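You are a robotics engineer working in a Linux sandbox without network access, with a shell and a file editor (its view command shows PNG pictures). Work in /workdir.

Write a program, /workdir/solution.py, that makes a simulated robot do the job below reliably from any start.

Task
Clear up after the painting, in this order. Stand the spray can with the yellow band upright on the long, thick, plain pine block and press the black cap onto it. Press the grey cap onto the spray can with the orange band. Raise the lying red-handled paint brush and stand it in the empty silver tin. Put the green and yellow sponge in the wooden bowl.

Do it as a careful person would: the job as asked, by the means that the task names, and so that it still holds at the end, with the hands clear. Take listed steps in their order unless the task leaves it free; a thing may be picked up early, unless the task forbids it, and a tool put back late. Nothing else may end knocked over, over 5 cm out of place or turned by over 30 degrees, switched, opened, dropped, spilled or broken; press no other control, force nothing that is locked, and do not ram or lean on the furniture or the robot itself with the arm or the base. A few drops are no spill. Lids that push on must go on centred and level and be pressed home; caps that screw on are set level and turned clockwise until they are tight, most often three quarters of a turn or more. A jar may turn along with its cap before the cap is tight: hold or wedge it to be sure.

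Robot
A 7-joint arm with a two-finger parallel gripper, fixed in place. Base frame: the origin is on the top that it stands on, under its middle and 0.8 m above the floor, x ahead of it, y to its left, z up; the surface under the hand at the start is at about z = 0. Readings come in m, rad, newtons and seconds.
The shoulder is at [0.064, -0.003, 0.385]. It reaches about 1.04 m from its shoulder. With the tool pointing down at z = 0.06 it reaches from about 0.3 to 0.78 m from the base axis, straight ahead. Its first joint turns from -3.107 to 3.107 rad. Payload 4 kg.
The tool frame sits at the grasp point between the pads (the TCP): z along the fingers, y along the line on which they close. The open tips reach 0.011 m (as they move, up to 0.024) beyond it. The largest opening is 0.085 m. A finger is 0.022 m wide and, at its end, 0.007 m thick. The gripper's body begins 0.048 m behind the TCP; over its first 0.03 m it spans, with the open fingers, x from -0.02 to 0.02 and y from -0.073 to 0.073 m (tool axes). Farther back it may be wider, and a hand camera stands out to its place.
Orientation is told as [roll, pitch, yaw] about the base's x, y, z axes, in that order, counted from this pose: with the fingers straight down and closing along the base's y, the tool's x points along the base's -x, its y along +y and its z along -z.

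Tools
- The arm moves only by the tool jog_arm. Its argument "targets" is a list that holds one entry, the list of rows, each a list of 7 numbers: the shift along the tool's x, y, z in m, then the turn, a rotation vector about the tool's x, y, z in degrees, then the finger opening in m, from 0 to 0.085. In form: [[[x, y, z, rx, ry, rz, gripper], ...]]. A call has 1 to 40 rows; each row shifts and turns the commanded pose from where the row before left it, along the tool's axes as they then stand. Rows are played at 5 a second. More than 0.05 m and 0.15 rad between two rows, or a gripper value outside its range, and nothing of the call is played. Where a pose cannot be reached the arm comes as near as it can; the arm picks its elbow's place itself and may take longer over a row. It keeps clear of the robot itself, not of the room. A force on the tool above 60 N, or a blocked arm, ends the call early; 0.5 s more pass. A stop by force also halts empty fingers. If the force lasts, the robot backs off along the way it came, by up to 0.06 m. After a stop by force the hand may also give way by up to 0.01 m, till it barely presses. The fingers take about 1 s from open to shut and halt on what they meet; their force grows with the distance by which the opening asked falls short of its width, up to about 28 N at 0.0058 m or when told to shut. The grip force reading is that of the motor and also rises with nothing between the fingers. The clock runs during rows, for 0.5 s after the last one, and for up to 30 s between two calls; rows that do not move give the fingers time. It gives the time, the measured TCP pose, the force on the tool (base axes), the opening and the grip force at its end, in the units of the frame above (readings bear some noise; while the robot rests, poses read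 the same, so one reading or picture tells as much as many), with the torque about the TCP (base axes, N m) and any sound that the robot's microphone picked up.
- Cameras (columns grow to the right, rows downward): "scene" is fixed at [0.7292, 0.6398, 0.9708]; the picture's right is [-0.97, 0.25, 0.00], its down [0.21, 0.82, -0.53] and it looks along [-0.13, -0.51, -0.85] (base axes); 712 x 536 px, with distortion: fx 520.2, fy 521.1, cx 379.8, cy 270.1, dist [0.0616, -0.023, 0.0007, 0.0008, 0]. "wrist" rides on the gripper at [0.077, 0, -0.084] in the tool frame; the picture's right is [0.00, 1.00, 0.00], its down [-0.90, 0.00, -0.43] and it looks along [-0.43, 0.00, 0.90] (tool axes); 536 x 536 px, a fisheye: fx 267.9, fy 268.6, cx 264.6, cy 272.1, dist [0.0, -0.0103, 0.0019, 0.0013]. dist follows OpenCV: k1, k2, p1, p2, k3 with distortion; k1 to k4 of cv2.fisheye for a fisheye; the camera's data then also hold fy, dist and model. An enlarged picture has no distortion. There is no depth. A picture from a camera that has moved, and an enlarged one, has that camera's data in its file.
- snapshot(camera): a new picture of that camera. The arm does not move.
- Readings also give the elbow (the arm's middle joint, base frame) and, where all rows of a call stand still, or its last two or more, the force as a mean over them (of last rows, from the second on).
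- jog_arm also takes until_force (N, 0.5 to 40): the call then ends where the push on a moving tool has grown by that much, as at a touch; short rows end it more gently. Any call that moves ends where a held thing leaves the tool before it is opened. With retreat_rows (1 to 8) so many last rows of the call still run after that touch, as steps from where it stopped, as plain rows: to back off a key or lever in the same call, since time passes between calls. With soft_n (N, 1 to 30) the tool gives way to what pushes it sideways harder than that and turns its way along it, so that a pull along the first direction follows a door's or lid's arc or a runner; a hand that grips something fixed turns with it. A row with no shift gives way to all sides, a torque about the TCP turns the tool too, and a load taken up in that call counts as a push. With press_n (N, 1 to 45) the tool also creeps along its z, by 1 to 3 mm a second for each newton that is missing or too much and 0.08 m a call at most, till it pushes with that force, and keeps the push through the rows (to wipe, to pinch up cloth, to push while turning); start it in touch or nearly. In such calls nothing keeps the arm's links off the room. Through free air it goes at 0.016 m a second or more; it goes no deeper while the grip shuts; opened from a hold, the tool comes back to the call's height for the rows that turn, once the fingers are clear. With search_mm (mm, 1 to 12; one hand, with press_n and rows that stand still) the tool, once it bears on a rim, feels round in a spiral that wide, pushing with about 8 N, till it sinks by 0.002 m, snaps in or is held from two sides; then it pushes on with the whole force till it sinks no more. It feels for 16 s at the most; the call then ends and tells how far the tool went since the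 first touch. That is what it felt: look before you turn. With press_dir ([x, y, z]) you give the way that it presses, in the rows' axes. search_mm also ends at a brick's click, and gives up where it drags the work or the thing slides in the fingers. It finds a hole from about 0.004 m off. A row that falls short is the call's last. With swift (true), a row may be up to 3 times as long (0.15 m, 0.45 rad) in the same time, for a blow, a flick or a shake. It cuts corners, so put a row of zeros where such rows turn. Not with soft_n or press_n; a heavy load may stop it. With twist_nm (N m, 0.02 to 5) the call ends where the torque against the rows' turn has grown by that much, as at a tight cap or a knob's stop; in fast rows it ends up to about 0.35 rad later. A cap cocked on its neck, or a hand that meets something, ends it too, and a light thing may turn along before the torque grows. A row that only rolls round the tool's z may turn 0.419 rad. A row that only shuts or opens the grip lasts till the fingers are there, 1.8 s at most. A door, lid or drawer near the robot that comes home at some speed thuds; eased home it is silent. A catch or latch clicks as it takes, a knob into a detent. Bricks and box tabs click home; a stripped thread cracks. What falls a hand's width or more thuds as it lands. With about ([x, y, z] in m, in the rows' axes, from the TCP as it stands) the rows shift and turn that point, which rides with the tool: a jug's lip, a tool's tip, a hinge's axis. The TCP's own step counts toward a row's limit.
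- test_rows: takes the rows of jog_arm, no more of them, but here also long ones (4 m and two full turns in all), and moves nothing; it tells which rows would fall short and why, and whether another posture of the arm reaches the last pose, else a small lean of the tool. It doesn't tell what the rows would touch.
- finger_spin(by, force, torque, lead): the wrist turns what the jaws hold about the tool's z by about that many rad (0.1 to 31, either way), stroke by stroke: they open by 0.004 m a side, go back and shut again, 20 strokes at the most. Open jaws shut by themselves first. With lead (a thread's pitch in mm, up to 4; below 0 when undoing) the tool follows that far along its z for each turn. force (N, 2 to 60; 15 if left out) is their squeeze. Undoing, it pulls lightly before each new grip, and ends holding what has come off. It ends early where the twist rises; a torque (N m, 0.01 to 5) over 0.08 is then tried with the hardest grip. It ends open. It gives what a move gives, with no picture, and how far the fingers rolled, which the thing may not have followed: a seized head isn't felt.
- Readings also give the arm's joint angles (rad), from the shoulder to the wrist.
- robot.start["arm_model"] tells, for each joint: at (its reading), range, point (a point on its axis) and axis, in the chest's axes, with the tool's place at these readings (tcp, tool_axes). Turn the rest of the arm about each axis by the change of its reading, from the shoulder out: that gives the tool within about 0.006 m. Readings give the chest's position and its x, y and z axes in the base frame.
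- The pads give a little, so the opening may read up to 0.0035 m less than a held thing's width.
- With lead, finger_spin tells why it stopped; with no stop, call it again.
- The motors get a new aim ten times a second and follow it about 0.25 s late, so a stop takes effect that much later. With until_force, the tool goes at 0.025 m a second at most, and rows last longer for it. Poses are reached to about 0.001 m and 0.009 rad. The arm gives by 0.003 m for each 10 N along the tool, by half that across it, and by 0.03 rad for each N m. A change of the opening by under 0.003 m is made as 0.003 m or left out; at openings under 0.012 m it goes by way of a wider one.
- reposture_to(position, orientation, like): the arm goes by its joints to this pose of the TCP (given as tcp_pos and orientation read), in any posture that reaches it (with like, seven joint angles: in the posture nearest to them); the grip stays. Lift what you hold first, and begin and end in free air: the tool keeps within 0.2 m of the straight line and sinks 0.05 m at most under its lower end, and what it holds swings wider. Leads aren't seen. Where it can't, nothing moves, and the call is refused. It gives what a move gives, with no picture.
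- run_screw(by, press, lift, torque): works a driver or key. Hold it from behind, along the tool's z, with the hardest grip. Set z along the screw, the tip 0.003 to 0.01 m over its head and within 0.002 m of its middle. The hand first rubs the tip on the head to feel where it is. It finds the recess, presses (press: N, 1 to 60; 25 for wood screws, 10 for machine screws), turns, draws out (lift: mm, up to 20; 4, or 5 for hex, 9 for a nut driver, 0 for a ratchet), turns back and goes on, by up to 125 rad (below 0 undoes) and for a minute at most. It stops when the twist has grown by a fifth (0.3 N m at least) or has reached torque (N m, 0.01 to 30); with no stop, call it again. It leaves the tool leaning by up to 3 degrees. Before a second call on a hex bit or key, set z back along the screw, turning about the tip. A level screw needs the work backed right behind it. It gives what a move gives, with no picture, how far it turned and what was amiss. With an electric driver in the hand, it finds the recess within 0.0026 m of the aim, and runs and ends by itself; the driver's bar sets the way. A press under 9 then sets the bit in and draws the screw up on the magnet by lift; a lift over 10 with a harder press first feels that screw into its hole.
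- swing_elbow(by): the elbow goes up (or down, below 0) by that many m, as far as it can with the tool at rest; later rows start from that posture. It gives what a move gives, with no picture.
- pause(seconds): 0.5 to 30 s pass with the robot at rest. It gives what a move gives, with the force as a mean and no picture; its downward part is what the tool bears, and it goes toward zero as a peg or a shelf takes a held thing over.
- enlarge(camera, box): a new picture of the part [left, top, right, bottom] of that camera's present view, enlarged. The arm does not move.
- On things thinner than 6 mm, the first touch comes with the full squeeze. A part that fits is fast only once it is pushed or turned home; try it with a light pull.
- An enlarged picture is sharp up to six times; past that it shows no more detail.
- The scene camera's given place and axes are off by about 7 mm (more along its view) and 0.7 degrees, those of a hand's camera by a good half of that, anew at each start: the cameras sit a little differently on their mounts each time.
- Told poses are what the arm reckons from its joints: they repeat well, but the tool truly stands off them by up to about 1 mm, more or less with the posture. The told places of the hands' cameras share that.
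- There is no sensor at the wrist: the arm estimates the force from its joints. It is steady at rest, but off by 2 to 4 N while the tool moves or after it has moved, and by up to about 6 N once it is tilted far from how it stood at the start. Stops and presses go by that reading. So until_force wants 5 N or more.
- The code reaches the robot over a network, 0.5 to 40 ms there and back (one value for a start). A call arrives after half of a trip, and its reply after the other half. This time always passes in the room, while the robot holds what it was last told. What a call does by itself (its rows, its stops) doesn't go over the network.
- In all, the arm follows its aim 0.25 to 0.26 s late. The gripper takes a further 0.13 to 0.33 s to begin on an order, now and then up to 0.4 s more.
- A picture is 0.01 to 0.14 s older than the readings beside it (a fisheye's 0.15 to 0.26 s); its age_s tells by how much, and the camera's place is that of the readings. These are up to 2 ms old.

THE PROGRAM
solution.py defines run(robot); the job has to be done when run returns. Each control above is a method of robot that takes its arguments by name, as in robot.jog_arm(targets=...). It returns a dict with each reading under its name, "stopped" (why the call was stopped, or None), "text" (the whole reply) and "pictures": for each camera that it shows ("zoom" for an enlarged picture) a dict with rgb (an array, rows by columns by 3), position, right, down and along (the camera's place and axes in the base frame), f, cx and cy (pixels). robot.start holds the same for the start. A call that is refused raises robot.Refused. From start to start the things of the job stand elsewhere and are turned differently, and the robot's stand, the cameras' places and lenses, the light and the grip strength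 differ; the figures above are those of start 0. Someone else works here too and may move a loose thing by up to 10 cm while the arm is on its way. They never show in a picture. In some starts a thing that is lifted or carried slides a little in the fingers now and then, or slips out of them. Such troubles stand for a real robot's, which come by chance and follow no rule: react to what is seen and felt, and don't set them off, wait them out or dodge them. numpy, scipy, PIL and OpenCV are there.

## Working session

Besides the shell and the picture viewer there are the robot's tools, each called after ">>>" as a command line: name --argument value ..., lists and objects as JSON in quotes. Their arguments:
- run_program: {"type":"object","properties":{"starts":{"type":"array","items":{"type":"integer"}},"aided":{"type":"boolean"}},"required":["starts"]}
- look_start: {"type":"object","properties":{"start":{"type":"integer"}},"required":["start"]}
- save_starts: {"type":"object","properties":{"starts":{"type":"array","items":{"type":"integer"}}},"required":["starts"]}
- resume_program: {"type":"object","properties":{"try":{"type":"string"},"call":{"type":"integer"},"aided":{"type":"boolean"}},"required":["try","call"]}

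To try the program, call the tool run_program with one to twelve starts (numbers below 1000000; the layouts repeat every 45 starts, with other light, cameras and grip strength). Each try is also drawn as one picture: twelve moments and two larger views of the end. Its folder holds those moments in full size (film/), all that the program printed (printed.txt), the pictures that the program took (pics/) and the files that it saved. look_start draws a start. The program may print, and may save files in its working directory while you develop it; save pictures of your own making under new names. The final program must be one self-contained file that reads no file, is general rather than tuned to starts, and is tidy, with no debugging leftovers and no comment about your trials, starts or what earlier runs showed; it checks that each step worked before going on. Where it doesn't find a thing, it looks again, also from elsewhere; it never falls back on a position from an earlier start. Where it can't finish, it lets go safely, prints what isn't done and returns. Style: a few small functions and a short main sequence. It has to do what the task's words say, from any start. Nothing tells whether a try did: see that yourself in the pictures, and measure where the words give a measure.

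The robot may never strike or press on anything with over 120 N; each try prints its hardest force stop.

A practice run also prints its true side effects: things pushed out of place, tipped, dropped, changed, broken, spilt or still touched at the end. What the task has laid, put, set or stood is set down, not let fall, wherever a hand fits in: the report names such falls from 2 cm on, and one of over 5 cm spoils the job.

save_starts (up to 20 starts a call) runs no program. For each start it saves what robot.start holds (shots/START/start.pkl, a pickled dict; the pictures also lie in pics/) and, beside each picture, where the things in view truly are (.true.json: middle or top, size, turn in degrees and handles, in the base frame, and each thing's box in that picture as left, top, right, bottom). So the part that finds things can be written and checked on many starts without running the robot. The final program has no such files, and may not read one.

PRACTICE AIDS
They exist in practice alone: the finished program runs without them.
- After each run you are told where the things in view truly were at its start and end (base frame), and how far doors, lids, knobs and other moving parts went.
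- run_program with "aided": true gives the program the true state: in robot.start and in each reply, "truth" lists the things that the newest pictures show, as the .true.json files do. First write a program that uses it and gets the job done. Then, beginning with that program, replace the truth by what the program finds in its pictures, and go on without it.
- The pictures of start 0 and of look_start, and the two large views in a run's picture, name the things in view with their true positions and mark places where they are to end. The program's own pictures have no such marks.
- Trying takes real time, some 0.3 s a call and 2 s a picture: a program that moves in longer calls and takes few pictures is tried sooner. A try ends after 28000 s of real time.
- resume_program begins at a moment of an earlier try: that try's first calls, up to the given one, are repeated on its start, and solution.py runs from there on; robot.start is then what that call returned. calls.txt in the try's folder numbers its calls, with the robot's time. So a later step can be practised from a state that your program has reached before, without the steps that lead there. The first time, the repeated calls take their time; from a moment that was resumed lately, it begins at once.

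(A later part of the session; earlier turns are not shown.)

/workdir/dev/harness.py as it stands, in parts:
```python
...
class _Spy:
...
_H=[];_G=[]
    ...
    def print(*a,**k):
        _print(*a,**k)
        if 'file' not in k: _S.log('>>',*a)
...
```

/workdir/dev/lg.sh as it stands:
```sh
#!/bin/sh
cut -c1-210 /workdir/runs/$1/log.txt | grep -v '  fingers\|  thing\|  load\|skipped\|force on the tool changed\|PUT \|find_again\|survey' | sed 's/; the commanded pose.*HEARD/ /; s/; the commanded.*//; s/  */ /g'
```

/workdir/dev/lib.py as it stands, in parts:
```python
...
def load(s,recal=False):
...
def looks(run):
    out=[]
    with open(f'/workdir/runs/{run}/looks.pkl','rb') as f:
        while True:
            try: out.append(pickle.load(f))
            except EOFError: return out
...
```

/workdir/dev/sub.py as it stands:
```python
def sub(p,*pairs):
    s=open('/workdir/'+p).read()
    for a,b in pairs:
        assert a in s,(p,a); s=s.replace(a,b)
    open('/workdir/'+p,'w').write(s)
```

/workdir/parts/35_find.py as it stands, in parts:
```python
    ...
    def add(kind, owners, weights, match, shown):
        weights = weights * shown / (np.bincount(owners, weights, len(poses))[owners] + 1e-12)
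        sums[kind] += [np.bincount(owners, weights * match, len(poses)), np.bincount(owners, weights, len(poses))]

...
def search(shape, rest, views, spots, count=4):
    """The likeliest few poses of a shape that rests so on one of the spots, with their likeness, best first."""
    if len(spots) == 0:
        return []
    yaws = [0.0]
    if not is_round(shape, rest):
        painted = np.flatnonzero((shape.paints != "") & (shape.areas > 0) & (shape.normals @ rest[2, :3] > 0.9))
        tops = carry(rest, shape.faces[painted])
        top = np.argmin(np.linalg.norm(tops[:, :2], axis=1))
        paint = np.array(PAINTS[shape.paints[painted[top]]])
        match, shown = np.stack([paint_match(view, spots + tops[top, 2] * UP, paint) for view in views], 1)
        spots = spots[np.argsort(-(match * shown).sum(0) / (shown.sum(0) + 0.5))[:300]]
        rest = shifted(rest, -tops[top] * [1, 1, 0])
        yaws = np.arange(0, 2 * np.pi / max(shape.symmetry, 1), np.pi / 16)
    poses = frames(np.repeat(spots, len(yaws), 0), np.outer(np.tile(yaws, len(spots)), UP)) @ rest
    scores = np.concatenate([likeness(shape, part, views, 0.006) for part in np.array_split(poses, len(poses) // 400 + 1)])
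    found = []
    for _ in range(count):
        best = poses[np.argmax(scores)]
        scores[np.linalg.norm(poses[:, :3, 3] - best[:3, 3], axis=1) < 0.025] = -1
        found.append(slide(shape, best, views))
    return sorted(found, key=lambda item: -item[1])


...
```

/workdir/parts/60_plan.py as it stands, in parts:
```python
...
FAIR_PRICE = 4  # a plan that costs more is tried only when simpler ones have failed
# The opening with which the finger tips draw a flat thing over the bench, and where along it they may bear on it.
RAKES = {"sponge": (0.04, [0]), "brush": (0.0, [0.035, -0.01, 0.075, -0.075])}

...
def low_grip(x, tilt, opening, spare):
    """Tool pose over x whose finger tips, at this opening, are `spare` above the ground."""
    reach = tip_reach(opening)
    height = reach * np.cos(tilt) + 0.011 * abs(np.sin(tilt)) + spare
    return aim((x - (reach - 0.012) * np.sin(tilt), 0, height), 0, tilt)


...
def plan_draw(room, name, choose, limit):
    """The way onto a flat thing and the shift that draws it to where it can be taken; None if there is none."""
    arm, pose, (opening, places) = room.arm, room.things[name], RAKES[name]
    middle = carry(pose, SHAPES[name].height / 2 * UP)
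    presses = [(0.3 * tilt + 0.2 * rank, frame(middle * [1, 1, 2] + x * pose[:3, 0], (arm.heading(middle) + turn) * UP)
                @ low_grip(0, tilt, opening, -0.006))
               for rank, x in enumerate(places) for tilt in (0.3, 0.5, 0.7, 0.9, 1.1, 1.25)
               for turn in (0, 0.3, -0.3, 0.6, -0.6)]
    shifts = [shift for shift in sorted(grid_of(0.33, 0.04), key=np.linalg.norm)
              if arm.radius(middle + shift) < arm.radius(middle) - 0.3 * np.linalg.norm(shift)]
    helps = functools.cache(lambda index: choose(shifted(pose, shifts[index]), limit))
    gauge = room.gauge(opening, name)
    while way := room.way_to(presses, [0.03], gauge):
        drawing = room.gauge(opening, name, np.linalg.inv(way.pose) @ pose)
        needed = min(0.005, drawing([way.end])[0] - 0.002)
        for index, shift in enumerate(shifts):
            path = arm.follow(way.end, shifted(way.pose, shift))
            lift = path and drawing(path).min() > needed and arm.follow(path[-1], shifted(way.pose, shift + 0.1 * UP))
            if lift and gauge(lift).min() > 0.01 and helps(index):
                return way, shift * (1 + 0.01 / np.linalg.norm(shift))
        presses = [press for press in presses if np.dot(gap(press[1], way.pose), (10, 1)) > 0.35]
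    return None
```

>>> run_program --starts '[108,109,114,115,116,117,118,119]' --aided true

```text
start 108: the program ran to its end; ended at 596 s after 473 calls; force stops 0; side effects: none; picture: runs/028_start108/film.png
truly, at the start (base frame, m): black spray paint can middle [0.712, 0.623, 0.089], turned -3.0 degrees; pine offcut middle [0.35, 0.199, 0.019], turned 98.0 degrees; gray primer spray can middle [0.501, 0.255, 0.089], turned -135.0 degrees; paint brush middle [0.65, 0.353, 0.008], turned -145.0 degrees; brush tin middle [0.689, 0.198, 0.055], turned -54.0 degrees; sponge middle [0.608, 0.487, 0.016]; wooden candy bowl middle [0.438, -0.237, 0.031], turned 56.0 degrees
truly, at the end (base frame, m): black spray paint can middle [0.347, 0.199, 0.127], turned -41.0 degrees; pine offcut middle [0.35, 0.199, 0.019], turned 98.0 degrees; gray primer spray can middle [0.502, 0.256, 0.089], turned -135.0 degrees; paint brush middle [0.681, 0.176, 0.106], turned 70.0 degrees; brush tin middle [0.689, 0.198, 0.055], turned -55.0 degrees; sponge middle [0.438, -0.236, 0.039]; wooden candy bowl middle [0.439, -0.235, 0.031], turned 55.0 degrees; rear clamp handle middle [0.458, -0.3, 0.24], turned to -0.0 degrees (shut -288.0, open 3600.0); thin twist bit middle [0.658, -0.12, 0.058], turned -135.0 degrees; wooden handscrew clamp middle [0.297, -0.319, 0.236], turned -135.0 degrees; thick twist bit middle [0.686, -0.092, 0.058], turned -135.0 degrees; bit stand middle [0.672, -0.106, 0.023], turned -135.0 degrees; handscrew jaw middle [0.235, -0.252, 0.236], slid to -0.0 (shut -0.004, open 0.05); medium forstner bit middle [0.714, -0.064, 0.058], turned -135.0 degrees; large forstner bit middle [0.742, -0.035, 0.058], turned -135.0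 degrees; front clamp handle middle [0.169, -0.166, 0.24], turned to -0.0 degrees (shut -288.0, open 3600.0)
truly, parts that move: paint cupboard door turns from 0 (shut) to 110 (open) degrees: 0 at the start, 0 to 0 on the way, 0 at the end; shop light switch turns from -25 (shut) to 25 (open) degrees: 25 at the start, 25 to 25 on the way, 25 at the end; front clamp handle turns from -288 (shut) to 3600 (open) degrees: -0 at the start, -0 to -0 on the way, -0 at the end; rear clamp handle turns from -288 (shut) to 3600 (open) degrees: -0 at the start, -0 to -0 on the way, -0 at the end; handscrew jaw slides from -4 (shut) to 50 (open) mm: -0 at the start, -0 to -0 on the way, -0 at the end; marking drawer slides from 0 (shut) to 360 (open) mm: 0 at the start, 0 to 0 on the way, 0 at the end; sanding drawer slides from 0 (shut) to 360 (open) mm: 0 at the start, 0 to 0 on the way, 0 at the end
black cap: it slipped out of the fingers
brush: things have moved

start 109: the program ran to its end; ended at 590 s after 463 calls; force stops 0; side effects: none; picture: runs/028_start109/film.png
truly, at the start (base frame, m): black spray paint can middle [0.665, 0.745, 0.089], turned 44.0 degrees; pine offcut middle [0.454, 0.321, 0.019], turned -17.0 degrees; gray primer spray can middle [0.558, 0.163, 0.089], turned -63.0 degrees; paint brush middle [0.716, 0.291, 0.008], turned 14.0 degrees; brush tin middle [0.903, 0.118, 0.055], turned 151.0 degrees; sponge middle [0.797, 0.453, 0.016]; wooden candy bowl middle [0.321, -0.045, 0.031], turned 136.0 degrees; rear clamp handle middle [0.528, -0.229, 0.24], turned to -0.0 degrees (shut -288.0, open 3600.0); shop light switch middle [0.504, -0.176, 0.58], turned to 25.0 degrees (shut -25.0, open 25.0); lid middle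 [0.438, 0.043, 0.026], turned -135.0 degrees; wooden handscrew clamp middle [0.368, -0.248, 0.236], turned -135.0 degrees; handscrew jaw middle [0.306, -0.181, 0.236], slid to -0.0 (shut -0.004, open 0.05); front clamp handle middle [0.24, -0.096, 0.24], turned to -0.0 degrees (shut -288.0, open 3600.0); thin twist bit middle [0.728, -0.049, 0.058], turned -135.0 degrees; thick twist bit middle [0.757, -0.021, 0.058], turned -135.0 degrees; medium forstner bit middle [0.785, 0.007, 0.058], turned -135.0 degrees
truly, at the end (base frame, m): black spray paint can middle [0.453, 0.325, 0.127], turned -4.0 degrees; pine offcut middle [0.454, 0.321, 0.019], turned -17.0 degrees; gray primer spray can middle [0.558, 0.164, 0.089], turned -63.0 degrees; paint brush middle [0.923, 0.107, 0.106], turned 152.0 degrees; brush tin middle [0.903, 0.118, 0.055], turned 151.0 degrees; sponge middle [0.319, -0.048, 0.041]; wooden candy bowl middle [0.321, -0.045, 0.031], turned 136.0 degrees; front clamp handle middle [0.24, -0.096, 0.24], turned to -0.0 degrees (shut -288.0, open 3600.0); handscrew jaw middle [0.306, -0.181, 0.236], slid to -0.0 (shut -0.004, open 0.05); lid middle [0.558, 0.164, 0.173], turned -121.0 degrees; wooden handscrew clamp middle [0.368, -0.248, 0.236], turned -135.0 degrees; lid middle [0.453, 0.325, 0.211], turned -128.0 degrees; rear clamp handle middle [0.528, -0.229, 0.24], turned to -0.0 degrees (shut -288.0, open 3600.0); sanding drawer middle [0.414, 0.275, -0.142], slid to 0.0 (shut 0.0, open 0.36); marked pine slat middle [0.728, 0.12, 0.01], turned -135.0 degrees; bit stand middle [0.742, -0.035, 0.023], turned -135.0 degrees
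truly, parts that move: rear clamp handle turns from -288 (shut) to 3600 (open) degrees: -0 at the start, -0 to -0 on the way, -0 at the end; shop light switch turns from -25 (shut) to 25 (open) degrees: 25 at the start, 25 to 25 on the way, 25 at the end; handscrew jaw slides from -4 (shut) to 50 (open) mm: -0 at the start, -0 to -0 on the way, -0 at the end; front clamp handle turns from -288 (shut) to 3600 (open) degrees: -0 at the start, -0 to -0 on the way, -0 at the end; paint cupboard door turns from 0 (shut) to 110 (open) degrees: 0 at the start, 0 to 0 on the way, 0 at the end; chuck sleeve turns from 0 (shut) to 120 (open) degrees: 0 at the start, 0 to 0 on the way, 0 at the end; drill spindle turns from 0 (shut) to 360 (open) degrees: 0 at the start, 0 to 0 on the way, 0 at the end; depth stop dial turns from 0 (shut) to 180 (open) degrees: 0 at the start, 0 to 0 on the way, 0 at the end
brush: things have moved

start 114: the program ran to its end; ended at 545 s after 435 calls; force stops 0; side effects: none; picture: runs/028_start114/film.png
truly, at the start (base frame, m): black spray paint can middle [0.75, 0.608, 0.089], turned 128.0 degrees; pine offcut middle [0.493, 0.533, 0.019], turned -103.0 degrees; gray primer spray can middle [0.566, 0.233, 0.089], turned 87.0 degrees; paint brush middle [0.663, 0.39, 0.008], turned 52.0 degrees; brush tin middle [0.788, 0.277, 0.055], turned -171.0 degrees; sponge middle [0.853, 0.423, 0.016]; wooden candy bowl middle [0.475, -0.169, 0.031], turned 40.0 degrees; front clamp handle middle [0.24, -0.096, 0.24], turned to -0.0 degrees (shut -288.0, open 3600.0); handscrew jaw middle [0.306, -0.181, 0.236], slid to -0.0 (shut -0.004, open 0.05); rear clamp handle middle [0.528, -0.229, 0.24], turned to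 -0.0 degrees (shut -288.0, open 3600.0); wooden handscrew clamp middle [0.368, -0.248, 0.236], turned -135.0 degrees; wood shavings middle [0.287, -0.205, 0.264], turned -131.0 degrees; wood shavings middle [0.303, -0.22, 0.265], turned -129.0 degrees; wood shavings middle [0.377, -0.267, 0.264], turned -128.0 degrees; wood shavings middle [0.276, -0.229, 0.265], turned -116.0 degrees; wood shavings middle [0.257, -0.247, 0.264], turned -131.0 degrees
truly, at the end (base frame, m): black spray paint can middle [0.496, 0.533, 0.127], turned 143.0 degrees; pine offcut middle [0.494, 0.533, 0.019], turned -103.0 degrees; gray primer spray can middle [0.566, 0.234, 0.089], turned 87.0 degrees; paint brush middle [0.777, 0.257, 0.106], turned 62.0 degrees; brush tin middle [0.788, 0.278, 0.055], turned -171.0 degrees; sponge middle [0.473, -0.171, 0.041]; wooden candy bowl middle [0.475, -0.169, 0.031], turned 40.0 degrees; rear clamp handle middle [0.528, -0.229, 0.24], turned to -0.0 degrees (shut -288.0, open 3600.0); wooden handscrew clamp middle [0.368, -0.248, 0.236], turned -135.0 degrees; thin twist bit middle [0.728, -0.049, 0.058], turned -135.0 degrees; handscrew jaw middle [0.306, -0.181, 0.236], slid to -0.0 (shut -0.004, open 0.05); thick twist bit middle [0.757, -0.021, 0.058], turned -135.0 degrees; bit stand middle [0.742, -0.035, 0.023], turned -135.0 degrees; medium forstner bit middle [0.785, 0.007, 0.058], turned -135.0 degrees; wood shavings middle [0.276, -0.229, 0.265], turned -116.0 degrees; front clamp handle middle [0.24, -0.096, 0.24], turned to -0.0 degrees (shut -288.0, open 3600.0)
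truly, parts that move: front clamp handle turns from -288 (shut) to 3600 (open) degrees: -0 at the start, -0 to -0 on the way, -0 at the end; handscrew jaw slides from -4 (shut) to 50 (open) mm: -0 at the start, -0 to -0 on the way, -0 at the end; rear clamp handle turns from -288 (shut) to 3600 (open) degrees: -0 at the start, -0 to -0 on the way, -0 at the end; shop light switch turns from -25 (shut) to 25 (open) degrees: 25 at the start, 25 to 25 on the way, 25 at the end; paint cupboard door turns from 0 (shut) to 110 (open) degrees: 0 at the start, 0 to 0 on the way, 0 at the end; marking drawer slides from 0 (shut) to 360 (open) mm: 0 at the start, 0 to 0 on the way, 0 at the end; sanding drawer slides from 0 (shut) to 360 (open) mm: 0 at the start, 0 to 0 on the way, 0 at the end

start 115: the program ran to its end; ended at 1123 s after 750 calls; force stops 0; side effects: sponge tipped; picture: runs/028_start115/film.png
truly, at the start (base frame, m): black spray paint can middle [0.601, 0.717, 0.089], turned -74.0 degrees; pine offcut middle [0.244, 0.279, 0.019], turned -58.0 degrees; gray primer spray can middle [0.492, 0.081, 0.089], turned 26.0 degrees; paint brush middle [0.689, 0.294, 0.008], turned -37.0 degrees; brush tin middle [0.977, 0.067, 0.055], turned -144.0 degrees; sponge middle [0.75, 0.444, 0.016]; wooden candy bowl middle [0.53, -0.064, 0.031], turned -135.0 degrees; lid middle [0.332, 0.092, 0.026], turned -135.0 degrees; lid middle [0.403, 0.007, 0.026], turned -135.0 degrees
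truly, at the end (base frame, m): black spray paint can middle [0.245, 0.28, 0.127], turned -14.0 degrees; pine offcut middle [0.244, 0.279, 0.019], turned -58.0 degrees; gray primer spray can middle [0.492, 0.081, 0.089], turned 25.0 degrees; paint brush middle [0.954, 0.066, 0.106], turned 3.0 degrees; brush tin middle [0.977, 0.067, 0.055], turned -144.0 degrees; sponge middle [0.682, 0.441, 0.033]; wooden candy bowl middle [0.53, -0.064, 0.031], turned -135.0 degrees; sanding block middle [0.827, 0.545, 0.015], turned -125.0 degrees; wooden ghost middle [0.923, 0.873, 0.019], turned -135.0 degrees; marking drawer middle [0.804, 0.665, -0.142], slid to 0.0 (shut 0.0, open 0.36); felt polishing block middle [0.919, 0.467, 0.014], turned -120.0 degrees; glued pine slat middle [1.011, 0.573, 0.01], turned -135.0 degrees; lollipop middle [1.032, 0.434, 0.008], turned -135.0 degrees; lollipop middle [1.0, 0.402, 0.008], turned -135.0 degrees; lollipop middle [1.064, 0.466, 0.008], turned -135.0 degrees; wax tin lid middle [0.94, 0.347, 0.025], turned -135.0 degrees
truly, parts that move: paint cupboard door turns from 0 (shut) to 110 (open) degrees: 0 at the start, 0 to 0 on the way, 0 at the end; shop light switch turns from -25 (shut) to 25 (open) degrees: 25 at the start, 25 to 25 on the way, 25 at the end; front clamp handle turns from -288 (shut) to 3600 (open) degrees: -0 at the start, -0 to -0 on the way, -0 at the end; handscrew jaw slides from -4 (shut) to 50 (open) mm: -0 at the start, -0 to -0 on the way, -0 at the end; rear clamp handle turns from -288 (shut) to 3600 (open) degrees: -0 at the start, -0 to -0 on the way, -0 at the end; chuck sleeve turns from 0 (shut) to 120 (open) degrees: 0 at the start, 0 to 0 on the way, 0 at the end; drill spindle turns from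 0 (shut) to 360 (open) degrees: 0 at the start, 0 to 0 on the way, 0 at the end; depth stop dial turns from 0 (shut) to 180 (open) degrees: 0 at the start, 0 to 0 on the way, 0 at the end
black cap: it slipped out of the fingers
sponge: no way to take it
sponge: no way to take it
sponge: no way to take it
sponge: no way to take it
sponge: no way to take it
sponge: no way to take it
not done: sponge to bowl

start 116: the program ran to its end; ended at 564 s after 425 calls; force stops 0; side effects: none; picture: runs/028_start116/film.png
truly, at the start (base frame, m): black spray paint can middle [0.624, 0.706, 0.089], turned -28.0 degrees; pine offcut middle [0.4, 0.313, 0.019], turned -161.0 degrees; gray primer spray can middle [0.447, 0.055, 0.089], turned 13.0 degrees; paint brush middle [0.576, 0.192, 0.008], turned -66.0 degrees; brush tin middle [0.902, 0.037, 0.055], turned -171.0 degrees; sponge middle [0.711, 0.372, 0.016]; wooden candy bowl middle [0.442, -0.242, 0.031], turned -97.0 degrees
truly, at the end (base frame, m): black spray paint can middle [0.402, 0.315, 0.127], turned -85.0 degrees; pine offcut middle [0.4, 0.313, 0.019], turned -161.0 degrees; gray primer spray can middle [0.448, 0.055, 0.089], turned 13.0 degrees; paint brush middle [0.88, 0.044, 0.106], turned -19.0 degrees; brush tin middle [0.902, 0.037, 0.055], turned -172.0 degrees; sponge middle [0.442, -0.242, 0.04]; wooden candy bowl middle [0.443, -0.24, 0.031], turned -96.0 degrees; rear clamp handle middle [0.458, -0.3, 0.24], turned to -0.0 degrees (shut -288.0, open 3600.0); thin twist bit middle [0.658, -0.12, 0.058], turned -135.0 degrees; lid middle [0.448, 0.055, 0.173], turned -120.0 degrees; wooden handscrew clamp middle [0.297, -0.319, 0.236], turned -135.0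 degrees; thick twist bit middle [0.686, -0.092, 0.058], turned -135.0 degrees; bit stand middle [0.672, -0.106, 0.023], turned -135.0 degrees; medium forstner bit middle [0.714, -0.064, 0.058], turned -135.0 degrees; handscrew jaw middle [0.235, -0.252, 0.236], slid to -0.0 (shut -0.004, open 0.05); large forstner bit middle [0.742, -0.035, 0.058], turned -135.0 degrees
truly, parts that move: paint cupboard door turns from 0 (shut) to 110 (open) degrees: 0 at the start, 0 to 0 on the way, 0 at the end; shop light switch turns from -25 (shut) to 25 (open) degrees: 25 at the start, 25 to 25 on the way, 25 at the end; front clamp handle turns from -288 (shut) to 3600 (open) degrees: -0 at the start, -0 to -0 on the way, -0 at the end; rear clamp handle turns from -288 (shut) to 3600 (open) degrees: -0 at the start, -0 to -0 on the way, -0 at the end; handscrew jaw slides from -4 (shut) to 50 (open) mm: -0 at the start, -0 to -0 on the way, -0 at the end

start 117: the program ran to its end; ended at 526 s after 423 calls; force stops 0; side effects: none; picture: runs/028_start117/film.png
truly, at the start (base frame, m): black spray paint can middle [0.778, 0.668, 0.089], turned 148.0 degrees; pine offcut middle [0.392, 0.449, 0.019], turned 108.0 degrees; gray primer spray can middle [0.522, 0.327, 0.089], turned -33.0 degrees; paint brush middle [0.665, 0.297, 0.008], turned -135.0 degrees; brush tin middle [1.042, 0.012, 0.055], turned 80.0 degrees; sponge middle [0.8, 0.302, 0.016]; wooden candy bowl middle [0.601, 0.003, 0.031], turned 129.0 degrees; lid middle [0.438, 0.043, 0.026], turned -135.0 degrees; front clamp handle middle [0.24, -0.096, 0.24], turned to -0.0 degrees (shut -288.0, open 3600.0); rear clamp handle middle [0.528, -0.229, 0.24], turned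 to -0.0 degrees (shut -288.0, open 3600.0); lid middle [0.368, 0.127, 0.026], turned -135.0 degrees; handscrew jaw middle [0.306, -0.181, 0.236], slid to -0.0 (shut -0.004, open 0.05); wooden handscrew clamp middle [0.368, -0.248, 0.236], turned -135.0 degrees
truly, at the end (base frame, m): black spray paint can middle [0.395, 0.447, 0.127], turned -179.0 degrees; pine offcut middle [0.392, 0.449, 0.019], turned 108.0 degrees; gray primer spray can middle [0.524, 0.327, 0.089], turned -32.0 degrees; paint brush middle [1.04, 0.015, 0.114], turned -16.0 degrees; brush tin middle [1.042, 0.012, 0.055], turned 80.0 degrees; sponge middle [0.603, 0.003, 0.038]; wooden candy bowl middle [0.602, 0.003, 0.031], turned 129.0 degrees; thin twist bit middle [0.728, -0.049, 0.058], turned -135.0 degrees; thick twist bit middle [0.757, -0.021, 0.058], turned -135.0 degrees; medium forstner bit middle [0.785, 0.007, 0.058], turned -135.0 degrees; bit stand middle [0.742, -0.035, 0.023], turned -135.0 degrees; rear clamp handle middle [0.528, -0.229, 0.24], turned to -0.0 degrees (shut -288.0, open 3600.0); large forstner bit middle [0.813, 0.036, 0.058], turned -135.0 degrees; marked pine slat middle [0.728, 0.12, 0.01], turned -135.0 degrees; wooden handscrew clamp middle [0.368, -0.248, 0.236], turned -135.0 degrees; lid middle [0.524, 0.327, 0.173], turned -105.0 degrees
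truly, parts that move: front clamp handle turns from -288 (shut) to 3600 (open) degrees: -0 at the start, -0 to -0 on the way, -0 at the end; rear clamp handle turns from -288 (shut) to 3600 (open) degrees: -0 at the start, -0 to -0 on the way, -0 at the end; handscrew jaw slides from -4 (shut) to 50 (open) mm: -0 at the start, -0 to -0 on the way, -0 at the end; shop light switch turns from -25 (shut) to 25 (open) degrees: 25 at the start, 25 to 25 on the way, 25 at the end; paint cupboard door turns from 0 (shut) to 110 (open) degrees: 0 at the start, 0 to 0 on the way, 0 at the end; marking drawer slides from 0 (shut) to 360 (open) mm: 0 at the start, 0 to 0 on the way, 0 at the end; sanding drawer slides from 0 (shut) to 360 (open) mm: 0 at the start, 0 to 0 on the way, 0 at the end
yellow can: stopped in row 7: the arm was blocked; the commanded pose is now the measured one

start 118: the program ran to its end; ended at 517 s after 394 calls; force stops 0; side effects: none; picture: runs/028_start118/film.png
truly, at the start (base frame, m): black spray paint can middle [0.616, 0.462, 0.089], turned 81.0 degrees; pine offcut middle [0.509, 0.366, 0.019], turned -55.0 degrees; gray primer spray can middle [0.587, 0.177, 0.089], turned -135.0 degrees; paint brush middle [0.703, 0.301, 0.008], turned 46.0 degrees; brush tin middle [1.016, 0.113, 0.055], turned -9.0 degrees; sponge middle [0.84, 0.289, 0.016]; wooden candy bowl middle [0.528, -0.073, 0.031], turned 104.0 degrees; front clamp handle middle [0.275, -0.06, 0.24], turned to -0.0 degrees (shut -288.0, open 3600.0); handscrew jaw middle [0.341, -0.146, 0.236], slid to -0.0 (shut -0.004, open 0.05); rear clamp handle middle [0.564, -0.194, 0.24], turned to -0.0 degrees (shut -288.0, open 3600.0); wooden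 handscrew clamp middle [0.403, -0.213, 0.236], turned -135.0 degrees; wood shavings middle [0.322, -0.169, 0.264], turned -131.0 degrees; wood shavings middle [0.338, -0.184, 0.265], turned -129.0 degrees; wood shavings middle [0.412, -0.232, 0.264], turned -128.0 degrees; wood shavings middle [0.311, -0.193, 0.265], turned -116.0 degrees; wood shavings middle [0.292, -0.212, 0.264], turned -131.0 degrees
truly, at the end (base frame, m): black spray paint can middle [0.51, 0.37, 0.127], turned 86.0 degrees; pine offcut middle [0.509, 0.366, 0.019], turned -55.0 degrees; gray primer spray can middle [0.586, 0.178, 0.089], turned -135.0 degrees; paint brush middle [0.993, 0.117, 0.106], turned -12.0 degrees; brush tin middle [1.016, 0.112, 0.055], turned -10.0 degrees; sponge middle [0.525, -0.076, 0.041]; wooden candy bowl middle [0.528, -0.073, 0.031], turned 104.0 degrees; lid middle [0.586, 0.178, 0.173], turned -123.0 degrees; rear clamp handle middle [0.564, -0.194, 0.24], turned to -0.0 degrees (shut -288.0, open 3600.0); thin twist bit middle [0.764, -0.014, 0.058], turned -135.0 degrees; wooden handscrew clamp middle [0.403, -0.213, 0.236], turned -135.0 degrees; thick twist bit middle [0.792, 0.014, 0.058], turned -135.0 degrees; bit stand middle [0.778, 0.0, 0.023], turned -135.0 degrees; handscrew jaw middle [0.341, -0.146, 0.236], slid to -0.0 (shut -0.004, open 0.05); medium forstner bit middle [0.82, 0.043, 0.058], turned -135.0 degrees; marked pine slat middle [0.764, 0.156, 0.01], turned -135.0 degrees
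truly, parts that move: front clamp handle turns from -288 (shut) to 3600 (open) degrees: -0 at the start, -0 to -0 on the way, -0 at the end; handscrew jaw slides from -4 (shut) to 50 (open) mm: -0 at the start, -0 to -0 on the way, -0 at the end; rear clamp handle turns from -288 (shut) to 3600 (open) degrees: -0 at the start, -0 to -0 on the way, -0 at the end; shop light switch turns from -25 (shut) to 25 (open) degrees: 25 at the start, 25 to 25 on the way, 25 at the end; chuck sleeve turns from 0 (shut) to 120 (open) degrees: 0 at the start, 0 to 0 on the way, 0 at the end; drill spindle turns from 0 (shut) to 360 (open) degrees: 0 at the start, 0 to 0 on the way, 0 at the end; depth stop dial turns from 0 (shut) to 180 (open) degrees: 0 at the start, 0 to 0 on the way, 0 at the end; quill slides from 0 (shut) to 80 (open) mm: -0 at the start, -0 to -0 on the way, -0 at the end

start 119: the program ran to its end; ended at 598 s after 478 calls; force stops 0; side effects: none; picture: runs/028_start119/film.png
truly, at the start (base frame, m): black spray paint can middle [0.599, 0.603, 0.089], turned -24.0 degrees; pine offcut middle [0.39, 0.384, 0.019], turned 36.0 degrees; gray primer spray can middle [0.536, 0.168, 0.089], turned 169.0 degrees; paint brush middle [0.612, 0.32, 0.008], turned -68.0 degrees; brush tin middle [0.792, 0.249, 0.055], turned -103.0 degrees; sponge middle [0.668, 0.516, 0.016]; wooden candy bowl middle [0.55, -0.158, 0.031], turned 50.0 degrees
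truly, at the end (base frame, m): black spray paint can middle [0.39, 0.384, 0.127], turned -63.0 degrees; pine offcut middle [0.39, 0.384, 0.019], turned 36.0 degrees; gray primer spray can middle [0.537, 0.168, 0.089], turned 169.0 degrees; paint brush middle [0.793, 0.248, 0.114], turned 29.0 degrees; brush tin middle [0.792, 0.249, 0.055], turned -103.0 degrees; sponge middle [0.55, -0.155, 0.037]; wooden candy bowl middle [0.551, -0.157, 0.031], turned 50.0 degrees; rear clamp handle middle [0.528, -0.229, 0.24], turned to -0.0 degrees (shut -288.0, open 3600.0); thin twist bit middle [0.728, -0.05, 0.058], turned -135.0 degrees; thick twist bit middle [0.757, -0.021, 0.058], turned -135.0 degrees; bit stand middle [0.742, -0.035, 0.023], turned -135.0 degrees; wooden handscrew clamp middle [0.368, -0.248, 0.236], turned -135.0 degrees; lid middle [0.537, 0.168, 0.173], turned -120.0 degrees; medium forstner bit middle [0.785, 0.007, 0.058], turned -135.0 degrees; large forstner bit middle [0.813, 0.035, 0.058], turned -135.0 degrees; handscrew jaw middle [0.306, -0.181, 0.236], slid to -0.0 (shut -0.004, open 0.05)
truly, parts that move: paint cupboard door turns from 0 (shut) to 110 (open) degrees: 0 at the start, 0 to 0 on the way, 0 at the end; front clamp handle turns from -288 (shut) to 3600 (open) degrees: -0 at the start, -0 to -0 on the way, -0 at the end; shop light switch turns from -25 (shut) to 25 (open) degrees: 25 at the start, 25 to 25 on the way, 25 at the end; handscrew jaw slides from -4 (shut) to 50 (open) mm: -0 at the start, -0 to -0 on the way, -0 at the end; rear clamp handle turns from -288 (shut) to 3600 (open) degrees: -0 at the start, -0 to -0 on the way, -0 at the end
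brush: things have moved
```

```bash
cd /workdir; dev/lg.sh 028_start115 | tail -50; echo; dev/lg.sh 028_start117 | head -20; cat dev/ft3.out; ls dev/ft3.pkl
```

```text
[298 373s p94] TAKE brush grip [3, 19] 0.4 [0.57 1.25 0. 0.95 0.24 0.88 1.78] [0. 0. 0.12]
[323 416s p104] BRING brush tin 1.34 [0.958 0.067 0.147]
[361 466s p118] let go [0.9589 0.0666 0.1547] [2.1 0.4 1.8] 0.024 [0.9837 0.0665 0.1176]
[369 479s p120] near brush 0.46 err [-2.5 3.2 0.2] [-0.93 -0.09 -0.35]
[369 479s p120] found brush 0.47/0.45/0.44 shown 1.0/1.0 err [-2.5 3.2 0.2] [-0.93 -0.09 -0.35]
[369 479s p120] DRAW [-0.09 0. -0. ]
[391 520s p128] near sponge 0.29 err [-10.3 2.4 -17. ] [0. 0. 1.]
[395 528s p130] near sponge 0.29 err [ -8.3 -2.1 -17. ] [0. 0. 1.]
[400 542s p132] near sponge 0.31 err [ -7.6 -2.3 -17. ] [0. 0. 1.]
[406 562s p134] near sponge 0.32 err [ -7.6 -2.3 -17. ] [0. 0. 1.]
[454 644s p148] near sponge 0.33 err [207.2 459.7 -17. ] [ 0. 0. -1.]
[457 649s p150] near sponge 0.33 err [247.7 427.7 -2. ] [0. 1. 0.]
[457 649s p150] found sponge 0.32/0.32/0.29 shown 1.0/1.0 err [207.2 459.7 -17. ] [ 0. 0. -1.]
[457 649s p150] >> sponge: no way to take it
[457 649s p150] RECOVER [0.75 0.7 0.138]
[461 656s p152] near sponge 0.36 err [206.8 459.6 -17. ] [ 0. 0. -1.]
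[512 733s p166] near sponge 0.32 err [207.4 459.7 -17. ] [ 0. 0. -1.]
[515 739s p168] near sponge 0.32 err [208.2 459.8 -17. ] [ 0. 0. -1.]
[518 745s p170] near sponge 0.32 err [207.9 459.8 -17. ] [ 0. 0. -1.]
[518 745s p170] found sponge 0.32/0.30/0.30 shown 1.0/1.0 err [206.8 459.6 -17. ] [ 0. 0. -1.]
[518 745s p170] >> sponge: no way to take it
[518 745s p170] RECOVER [0.752 0.698 0.138]
[522 753s p172] near sponge 0.35 err [207.5 459.7 -17. ] [ 0. 0. -1.]
[571 827s p186] near sponge 0.33 err [207.3 459.7 -17. ] [ 0. 0. -1.]
[574 834s p188] near sponge 0.33 err [207.4 459.7 -17. ] [ 0. 0. -1.]
[574 834s p188] found sponge 0.33/0.33/0.29 shown 1.0/1.0 err [207.5 459.7 -17. ] [ 0. 0. -1.]
[574 834s p188] >> sponge: no way to take it
[574 834s p188] RECOVER [0.754 0.695 0.139]
[578 842s p190] near sponge 0.36 err [207.2 459.8 -17. ] [ 0. 0. -1.]
[628 917s p204] near sponge 0.32 err [207.2 459.6 -17. ] [ 0. 0. -1.]
[631 923s p206] near sponge 0.33 err [207. 459.6 -17. ] [ 0. 0. -1.]
[631 923s p206] found sponge 0.33/0.33/0.29 shown 1.0/1.0 err [207.2 459.8 -17. ] [ 0. 0. -1.]
[631 923s p206] >> sponge: no way to take it
[631 923s p206] RECOVER [0.749 0.7 0.139]
[635 931s p208] near sponge 0.35 err [207. 459.6 -17. ] [ 0. 0. -1.]
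[684 1007s p222] near sponge 0.33 err [207. 459.5 -17. ] [ 0. 0. -1.]
[687 1013s p224] near sponge 0.33 err [206.7 459.7 -17. ] [ 0. 0. -1.]
[690 1019s p226] near sponge 0.33 err [206.7 459.7 -17. ] [ 0. 0. -1.]
[690 1019s p226] found sponge 0.33/0.32/0.30 shown 1.0/1.0 err [207. 459.6 -17. ] [ 0. 0. -1.]
[690 1019s p226] >> sponge: no way to take it
[690 1019s p226] RECOVER [0.75 0.702 0.139]
[694 1027s p228] near sponge 0.35 err [206.9 459.6 -17. ] [ 0. 0. -1.]
[743 1105s p242] near sponge 0.32 err [207. 459.6 -17. ] [ 0. 0. -1.]
[746 1111s p244] near sponge 0.33 err [206.5 459.8 -17. ] [ 0. 0. -1.]
[749 1117s p246] near sponge 0.32 err [207.2 459.5 -17. ] [ 0. 0. -1.]
[749 1117s p246] found sponge 0.32/0.30/0.29 shown 1.0/1.0 err [206.9 459.6 -17. ] [ 0. 0. -1.]
[749 1117s p246] >> sponge: no way to take it
[749 1117s p246] RECOVER [0.75 0.701 0.139]
[750 1123s p246] >> not done: sponge to bowl
[750 1123s p246] end cpu 319

[94 108s p28] TAKE yellow can grip [0] 0.28 [ 0.73 1.58 0. 0.53 0.28 -0.18 -0.26] [0. 0. 0.18]
[119 166s p38] jog_arm STOP stopped in row 7: the arm was blocked None [-1.2 2.1 -6.1] [0.7457 0.6355 0.1116] 0.0657
[119 166s p38] >> yellow can: stopped in row 7: the arm was blocked
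[119 166s p38] RECOVER [0.746 0.636 0.112]
[124 170s p40] BRING yellow can block 0.69 [0.393 0.444 0.143]
[147 200s p48] let go [0.3922 0.4439 0.144 ] [-1.5 -1.4 -4.8] 0.0657 [0.3931 0.4489 0.039 ]
[154 208s p50] near yellow can 0.52 err [ 1.6 -0.4 -0.3] [0. 0. 1.]
[154 208s p50] found yellow can 0.52/0.54/0.45 shown 0.8/1.0 err [ 1.6 -0.4 -0.3] [0. 0. 1.]
[154 208s p50] TAKE black cap grip [0] 0.14 [ 0.39 0.87 0. 2.23 0. 0.03 -0.39] [0. 0. 0.14]
[180 236s p60] BRING black cap yellow can 0.5 [0.395 0.449 0.216]
[213 272s p68] jog_arm STOP None HEARD snap [-4. -3.9 26.3] [0.3964 0.4486 0.216 ] 0.0661
[214 273s p68] let go [0.3963 0.4483 0.216 ] [-2.6 -1.2 14.7] 0.0661 [0.3961 0.448 0.1853]
[221 281s p70] near black cap 0.7 err [ 1. -1.5 -2. ] [-0.01 -0.05 1. ]
[221 281s p70] found black cap 0.71/0.68/0.66 shown 1.0/1.0 err [ 1. -1.5 -2. ] [-0.01 -0.05 1. ]
[221 281s p70] TAKE grey cap grip [0] 0.14 [ 0.11 0.89 0. 2.08 0. 0.18 -0.11] [0. 0. 0.14]
[245 306s p80] BRING grey cap orange can 0.43 [0.523 0.326 0.179]
[276 340s p88] jog_arm STOP None HEARD snap [-6.5 -2.5 20.9] [0.5255 0.3278 0.1788] 0.0661
[277 341s p88] let go [0.5253 0.3276 0.1788] [-4.7 -1.3 13.1] 0.0661 [0.5255 0.3276 0.1465]
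[284 349s p90] near grey cap 0.65 err [ 1.1 -0.7 -1.3] [0.04 0.01 1. ]
[284 349s p90] found grey cap 0.66/0.67/0.57 shown 1.0/1.0 err [ 1.1 -0.7 -1.3] [0.04 0.01 1. ]
dev/ft3.pkl
```

View /workdir/runs/028_start115/film.png

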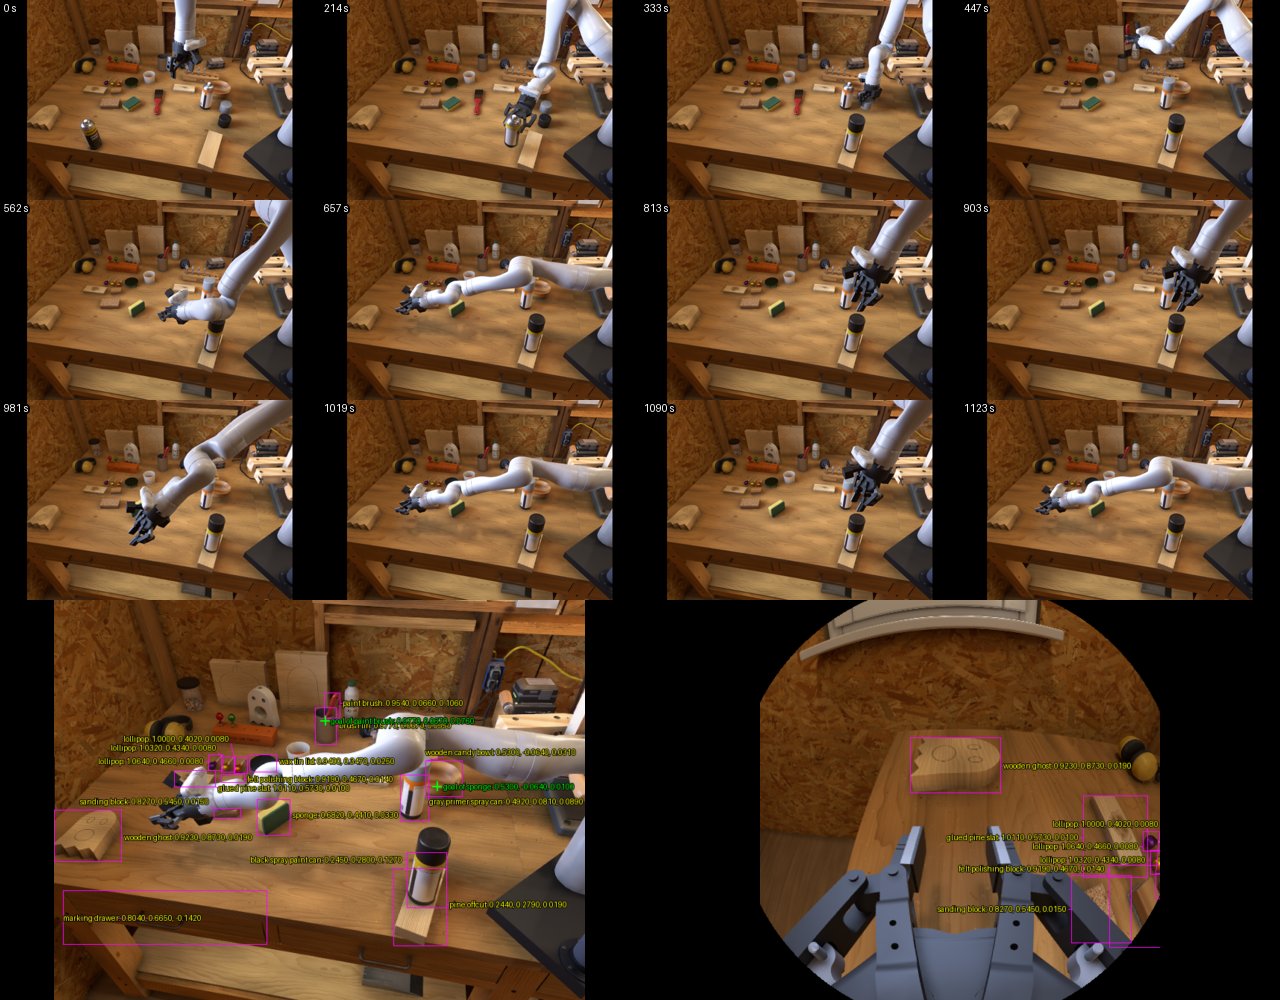

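```bash
cd /workdir; sed -n '/DRAW/,/near sponge/p' runs/028_start115/log.txt | cut -c1-250; grep -l DRAW runs/02*/log.txt | while read f; do echo $f; grep -A12 DRAW $f | grep "DRAW\|found\|STOP" | cut -c1-170; done; python - <<'E'
import pickle,numpy as np
R=pickle.load(open('/workdir/dev/ft3.pkl','rb'))
A=np.array([r[3] for r in R]);print(len(A))
for k in (0,1,3,5): print(k,np.round(np.percentile(A[:,k],[50,80,90,95,99]),2), (A[:,k]>6).sum())
E
```

```text
[369 479s p120] DRAW [-0.09  0.   -0.  ]
[373 499s p120]   fingers 0.04 0.04 0.1
[377 501s p122]   thing sponge 0.64/0.70/0.52 shown 0.8/1.0 err [0.6 0.4 0. ]
[381 504s p124]   thing sponge 0.61/0.66/0.51 shown 0.7/1.0 err [1.  0.2 0. ]
[385 508s p126]   thing sponge 0.59/0.65/0.46 shown 0.7/1.0 err [1.  0.2 0. ]
[388 519s p126] find_again sponge
[391 520s p128]   near sponge 0.29 err [-10.3   2.4 -17. ] [0. 0. 1.]
runs/020_start47/log.txt
[364 440s p118] DRAW [-0.05  0.   -0.  ]
[386 474s p126] found sponge 0.66/0.65/0.59 shown 1.0/1.0 err [ 0.4 -0.4  0. ] [0. 0. 1.]
runs/021_start94/log.txt
[325 389s p109] DRAW [-0.05 -0.05 -0.  ]
[351 425s p119] found sponge 0.68/0.66/0.62 shown 1.0/1.0 err [-1.   1.6  0. ] [0. 0. 1.]
[351 425s p119] DRAW [-0.05  0.   -0.  ]
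[373 457s p127] found sponge 0.67/0.66/0.60 shown 1.0/1.0 err [0.2 1.1 0. ] [0. 0. 1.]
runs/022_start94/log.txt
[993 1176s p345] DRAW [ 0.   -0.05  0.  ]
[1019 1216s p355] found brush 0.69/0.73/0.57 shown 1.0/1.0 err [ 0.7 -0.5 -0.5] [0. 0. 1.]
runs/022_start98/log.txt
[1137 1663s p372] DRAW [-0.05  0.   -0.  ]
[1154 1687s p378] jog_arm STOP stopped in row 15: the force on the tool changed by as much as was asked; the commanded pose now lies on the row's line, as far along as th
[1164 1699s p382] found brush 0.66/0.65/0.61 shown 1.0/1.0 at [0.616 0.298 0.008] [0. 0. 1.]
[1283 1852s p426] DRAW [ 0.   -0.05  0.  ]
[1305 1891s p434] found sponge 0.66/0.67/0.58 shown 1.0/1.0 err [ 2.3 -0.4  0. ] [0. 0. 1.]
runs/023_start97/log.txt
[455 573s p153] DRAW [ 0.   -0.05  0.  ]
[470 599s p159] jog_arm STOP stopped in row 16: the force on the tool changed by as much as was asked; the commanded pose now lies on the row's line, as far along as the 
[475 606s p161] found brush 0.64/0.66/0.54 shown 1.0/1.0 err [ 0.3  1.2 -0.5] [0. 0. 1.]
runs/023_start99/log.txt
[532 667s p183] DRAW [-0.05  0.   -0.  ]
[547 686s p189] jog_arm STOP stopped in row 16: the force on the tool changed by as much as was asked; the commanded pose now lies on the row's line, as far along as the 
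[556 696s p193] found brush 0.72/0.74/0.62 shown 1.0/1.0 err [ 0.2  1.3 -0.5] [0. 0. 1.]
runs/024_start104/log.txt
[506 602s p173] DRAW [-0.05  0.   -0.  ]
[529 640s p181] found sponge 0.69/0.69/0.60 shown 0.9/0.8 err [ 1.6 -0.5  0. ] [0. 0. 1.]
runs/024_start105/log.txt
[557 867s p172] DRAW [ 0.   -0.05  0.  ]
[580 904s p180] found sponge 0.64/0.64/0.57 shown 1.0/1.0 err [ 0.5 -1.3  0. ] [0. 0. 1.]
runs/024_start106/log.txt
[316 373s p107] DRAW [-0.13 -0.17 -0.  ]
[339 414s p115] found sponge 0.63/0.68/0.53 shown 0.6/1.0 err [-0.1  0.6  0. ] [0. 0. 1.]
runs/024_start107/log.txt
[324 391s p105] DRAW [-0.04 -0.09 -0.  ]
[345 422s p113] found sponge 0.67/0.66/0.59 shown 0.7/1.0 err [ 1.2 -1.4  0. ] [0. 0. 1.]
runs/024_start95/log.txt
[338 399s p112] DRAW [-0.13  0.04 -0.  ]
[361 438s p120] found sponge 0.64/0.65/0.55 shown 0.7/1.0 err [-0.1 -0.5  0. ] [0. 0. 1.]
runs/025_start105/log.txt
[382 465s p128] DRAW [ 0.   -0.05  0.  ]
[405 504s p136] found sponge 0.62/0.59/0.57 shown 1.0/1.0 err [ 0.4 -0.7  0. ] [0. 0. 1.]
runs/025_start109/log.txt
[383 471s p128] DRAW [-0.09  0.   -0.  ]
[404 506s p136] found sponge 0.64/0.65/0.55 shown 0.9/1.0 err [ 0.7 -1.3  0. ] [0. 0. 1.]
runs/025_start112/log.txt
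[331 425s p109] DRAW [-0.05  0.   -0.  ]
[354 467s p117] found sponge 0.64/0.65/0.57 shown 0.9/1.0 err [-1.1  0.9  0. ] [0. 0. 1.]
runs/025_start113/log.txt
[366 469s p116] DRAW [ 0.   -0.05  0.  ]
[388 506s p124] found sponge 0.66/0.64/0.59 shown 1.0/1.0 err [-0.7  0.7  0. ] [0. 0. 1.]
runs/028_start108/log.txt
[304 380s p98] DRAW [ 0.   -0.05  0.  ]
[319 399s p104] jog_arm STOP stopped in row 15: the force on the tool changed by as much as was asked; the commanded pose now lies on the row's line, as far along as the 
[328 410s p108] found brush 0.67/0.65/0.62 shown 1.0/1.0 err [ 0.5  0.3 -0.5] [0. 0. 1.]
runs/028_start109/log.txt
[374 451s p124] DRAW [-0.09  0.   -0.  ]
[396 494s p132] found sponge 0.65/0.68/0.55 shown 0.9/1.0 err [ 1.5 -0.7  0. ] [0. 0. 1.]
runs/028_start114/log.txt
[348 427s p112] DRAW [-0.17 -0.04 -0.  ]
[371 468s p120] found sponge 0.65/0.68/0.56 shown 0.7/1.0 err [-1.1 -0.3  0. ] [0. 0. 1.]
runs/028_start115/log.txt
[369 479s p120] DRAW [-0.09  0.   -0.  ]
runs/028_start116/log.txt
[343 444s p112] DRAW [-0.05  0.   -0.  ]
[365 483s p120] found sponge 0.63/0.57/0.62 shown 1.0/1.0 err [1.4 0.1 0. ] [0. 0. 1.]
runs/028_start118/log.txt
[317 399s p105] DRAW [-0.13  0.   -0.  ]
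[340 441s p113] found sponge 0.61/0.64/0.51 shown 0.7/1.0 err [1.3 1.5 0. ] [0. 0. 1.]
runs/028_start119/log.txt
[397 477s p129] DRAW [-0.04 -0.09 -0.  ]
[419 520s p137] found sponge 0.71/0.69/0.65 shown 0.9/1.0 err [0.1 0.5 0. ] [0. 0. 1.]
397
0 [ 1.33  2.17  2.78  3.24 14.69] 8
1 [ 1.47  2.26  2.81  3.57 19.  ] 9
3 [ 1.45  2.21  2.75  3.5  17.56] 10
5 [ 1.42  2.18  2.69  3.48 16.99] 9
```

```bash
cd /workdir; cat dev/scen.py; tail -5 runs/028_start115/calls.txt | cut -c1-200; sed -n 385,392p runs/028_start115/calls.txt | cut -c1-160; ls runs/026_start109 runs/027_start108
```

```text
def _arrange(hand,room,name,rank):
    global free_places,way_to_lay
    fp,wl=free_places,way_to_lay;z=rests(name)[rank][2,2]
    free_places=lambda room,name:[(p-2.5*rank,g) for p,g in fp(room,name) if abs(g[2,2]-z)<.1]
    way_to_lay=lambda room,name,held,grip,joints:way_to_put(room,name,held,grip,None,free_places(room,name),joints)
    try:
        for _ in range(3):
            try:
                if name in room.unsure: find_again(hand,room,name)
                if not hand.load:
                    plan=grip_chooser(room,name,None)(room.things[name])
                    if not plan: _S.log('ARRANGE no plan',name,rank);return
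                    take(hand,room,name,*plan)
                put(hand,room,None,np.inf)
                _S.log('ARRANGED',name,rank);room.things[name]=frame(carry(room.things[name],SHAPES[name].height/2*UP)*[1,1,0]+[.02,-.03,0]);find_again(hand,room,name);return
            except Trouble as t: _S.log('ARRANGE trouble',t);recover(hand,room)
    finally: free_places,way_to_lay=fp,wl
_adv=advance;_done=set();_rng=[]
def advance(hand,room,name,limit):
    global grips_for
    if not _rng: _rng.append(np.random.default_rng(int(abs(room.things['tin'][0,3])*1e6)))
    r=_rng[0]
    if name not in _done:
        _done.add(name)
        if name=='yellow can' and r.uniform()<.5: _arrange(hand,room,name,1)
        if name=='black cap': _arrange(hand,room,name,1);_arrange(hand,room,name,2)
        if name=='grey cap' and 0:
            _arrange(hand,room,name,1)
            if r.uniform()<.5: _arrange(hand,room,name,2)
        if name=='brush':
            G=grips_for;k=[0,2][r.integers(2)]
            grips_for=lambda n:G(n) if n!='brush' else [G(n)[64:80]+G(n)[128:144],G(n)[32:64],G(n)[80:96]+G(n)[144:160]][k]
            plan=plan_draw(room,name,grip_chooser(room,name,'tin'),9);_S.log('SCEN brush',k,bool(plan))
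            if plan: draw(hand,room,name,*plan);return
    _adv(hand,room,name,limit)
746 1110.9 s snapshot
747 1116.7 s pause
748 1116.7 s snapshot
749 1116.8 s snapshot
750 1123.3 s pause
385 507.9 s snapshot
386 511.7 s jog_arm
387 515.9 s jog_arm
388 519.0 s jog_arm
389 520.0 s pause
390 520.1 s snapshot
391 520.1 s snapshot
392 527.1 s reposture_to
runs/026_start109:
calls.txt
film
film.png
printed.txt
solution.py

runs/027_start108:
calls.txt
film
film.png
pics
printed.txt
solution.py
```

```bash
cd /workdir/dev; python - <<'E'
from sub import sub
sub('parts/35_find.py',
("        yaws = np.arange(0, 2 * np.pi / max(shape.symmetry, 1), np.pi / 16)",
 "        yaws = np.arange(0, np.pi if shape.symmetry == 2 and abs(rest[2, 2]) > 0.9 else 2 * np.pi, np.pi / 16)"))
sub('parts/60_plan.py',
("""# The opening with which the finger tips draw a flat thing over the bench, and where along it they may bear on it.
RAKES = {"sponge": (0.04, [0]), "brush": (0.0, [0.035, -0.01, 0.075, -0.075])}""",
"""# The opening with which the finger tips draw a flat thing over the bench, where along it they may bear on it,
# and how far beyond that, so that it doesn't tip towards the robot.
RAKES = {"sponge": (0.04, [0], 0.014), "brush": (0.0, [0.035, -0.01, 0.075, -0.075], 0)}"""),
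("arm, pose, (opening, places) = room.arm","arm, pose, (opening, places, beyond) = room.arm"),
("@ low_grip(0, tilt, opening, -0.006))","@ low_grip(beyond, tilt, opening, -0.006))"))
E
cat > resume.py <<'E'

import pickle as _pk2
_RUN='@RUN@'
_D=_pk2.load(open(f'/workdir/runs/{_RUN}/room.pkl','rb'))
def survey(hand,room):
    _H.append(hand)
    room.things=dict(_D['things']);room.clutter=cKDTree(_D['clutter']);room.bench=cKDTree(_D['bench']);room.unsure=set()
    for k,(f,b) in _D['cams'].items(): hand.cameras[k].fix,hand.cameras[k].bench=f,b
    with open(f'/workdir/runs/{_RUN}/looks.pkl','rb') as f:
        while True:
            try: L=_pk2.load(f)
            except EOFError: break
            if L['n']<=@CALL@ and L['what'] in('again','thing'):
                room.things[L['name']]=L['pose']
                if 'cap' in L['name'] and L['pose'][2,3]>.1: room.snapped.add(L['name'])
    room.unsure=set(@UNSURE@)
    hand.asked=hand.opening
class _R2:
    def __init__(s,r):
        s.r=r;s.Refused=r.Refused;now=r.pause(seconds=.5)
        s.start={**now,'arm_model':_D['start']['arm_model'],'chest position':_D['start']['chest position'],'pictures':{'scene':r.snapshot(camera='scene')['pictures']['scene']}}
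    def __getattr__(s,k): return getattr(s.r,k)
_run2=run
def run(robot): _run2(_R2(robot))
E
cat > build.sh <<'E'
#!/bin/sh
cd /workdir
case "$1" in final) cat parts/[0-9]*.py;; scen) cat parts/[0-9]*.py dev/harness.py dev/scen.py;;
resume) cat parts/[0-9]*.py dev/harness.py; sed "s/@RUN@/$2/; s/@CALL@/$3/; s/@UNSURE@/$4/" dev/resume.py;;
*) cat parts/[0-9]*.py dev/harness.py;; esac > solution.py
python -c "import solution"; wc -l solution.py
E
./build.sh resume 028_start115 388 "['sponge']"
```

```text
1680 solution.py
```

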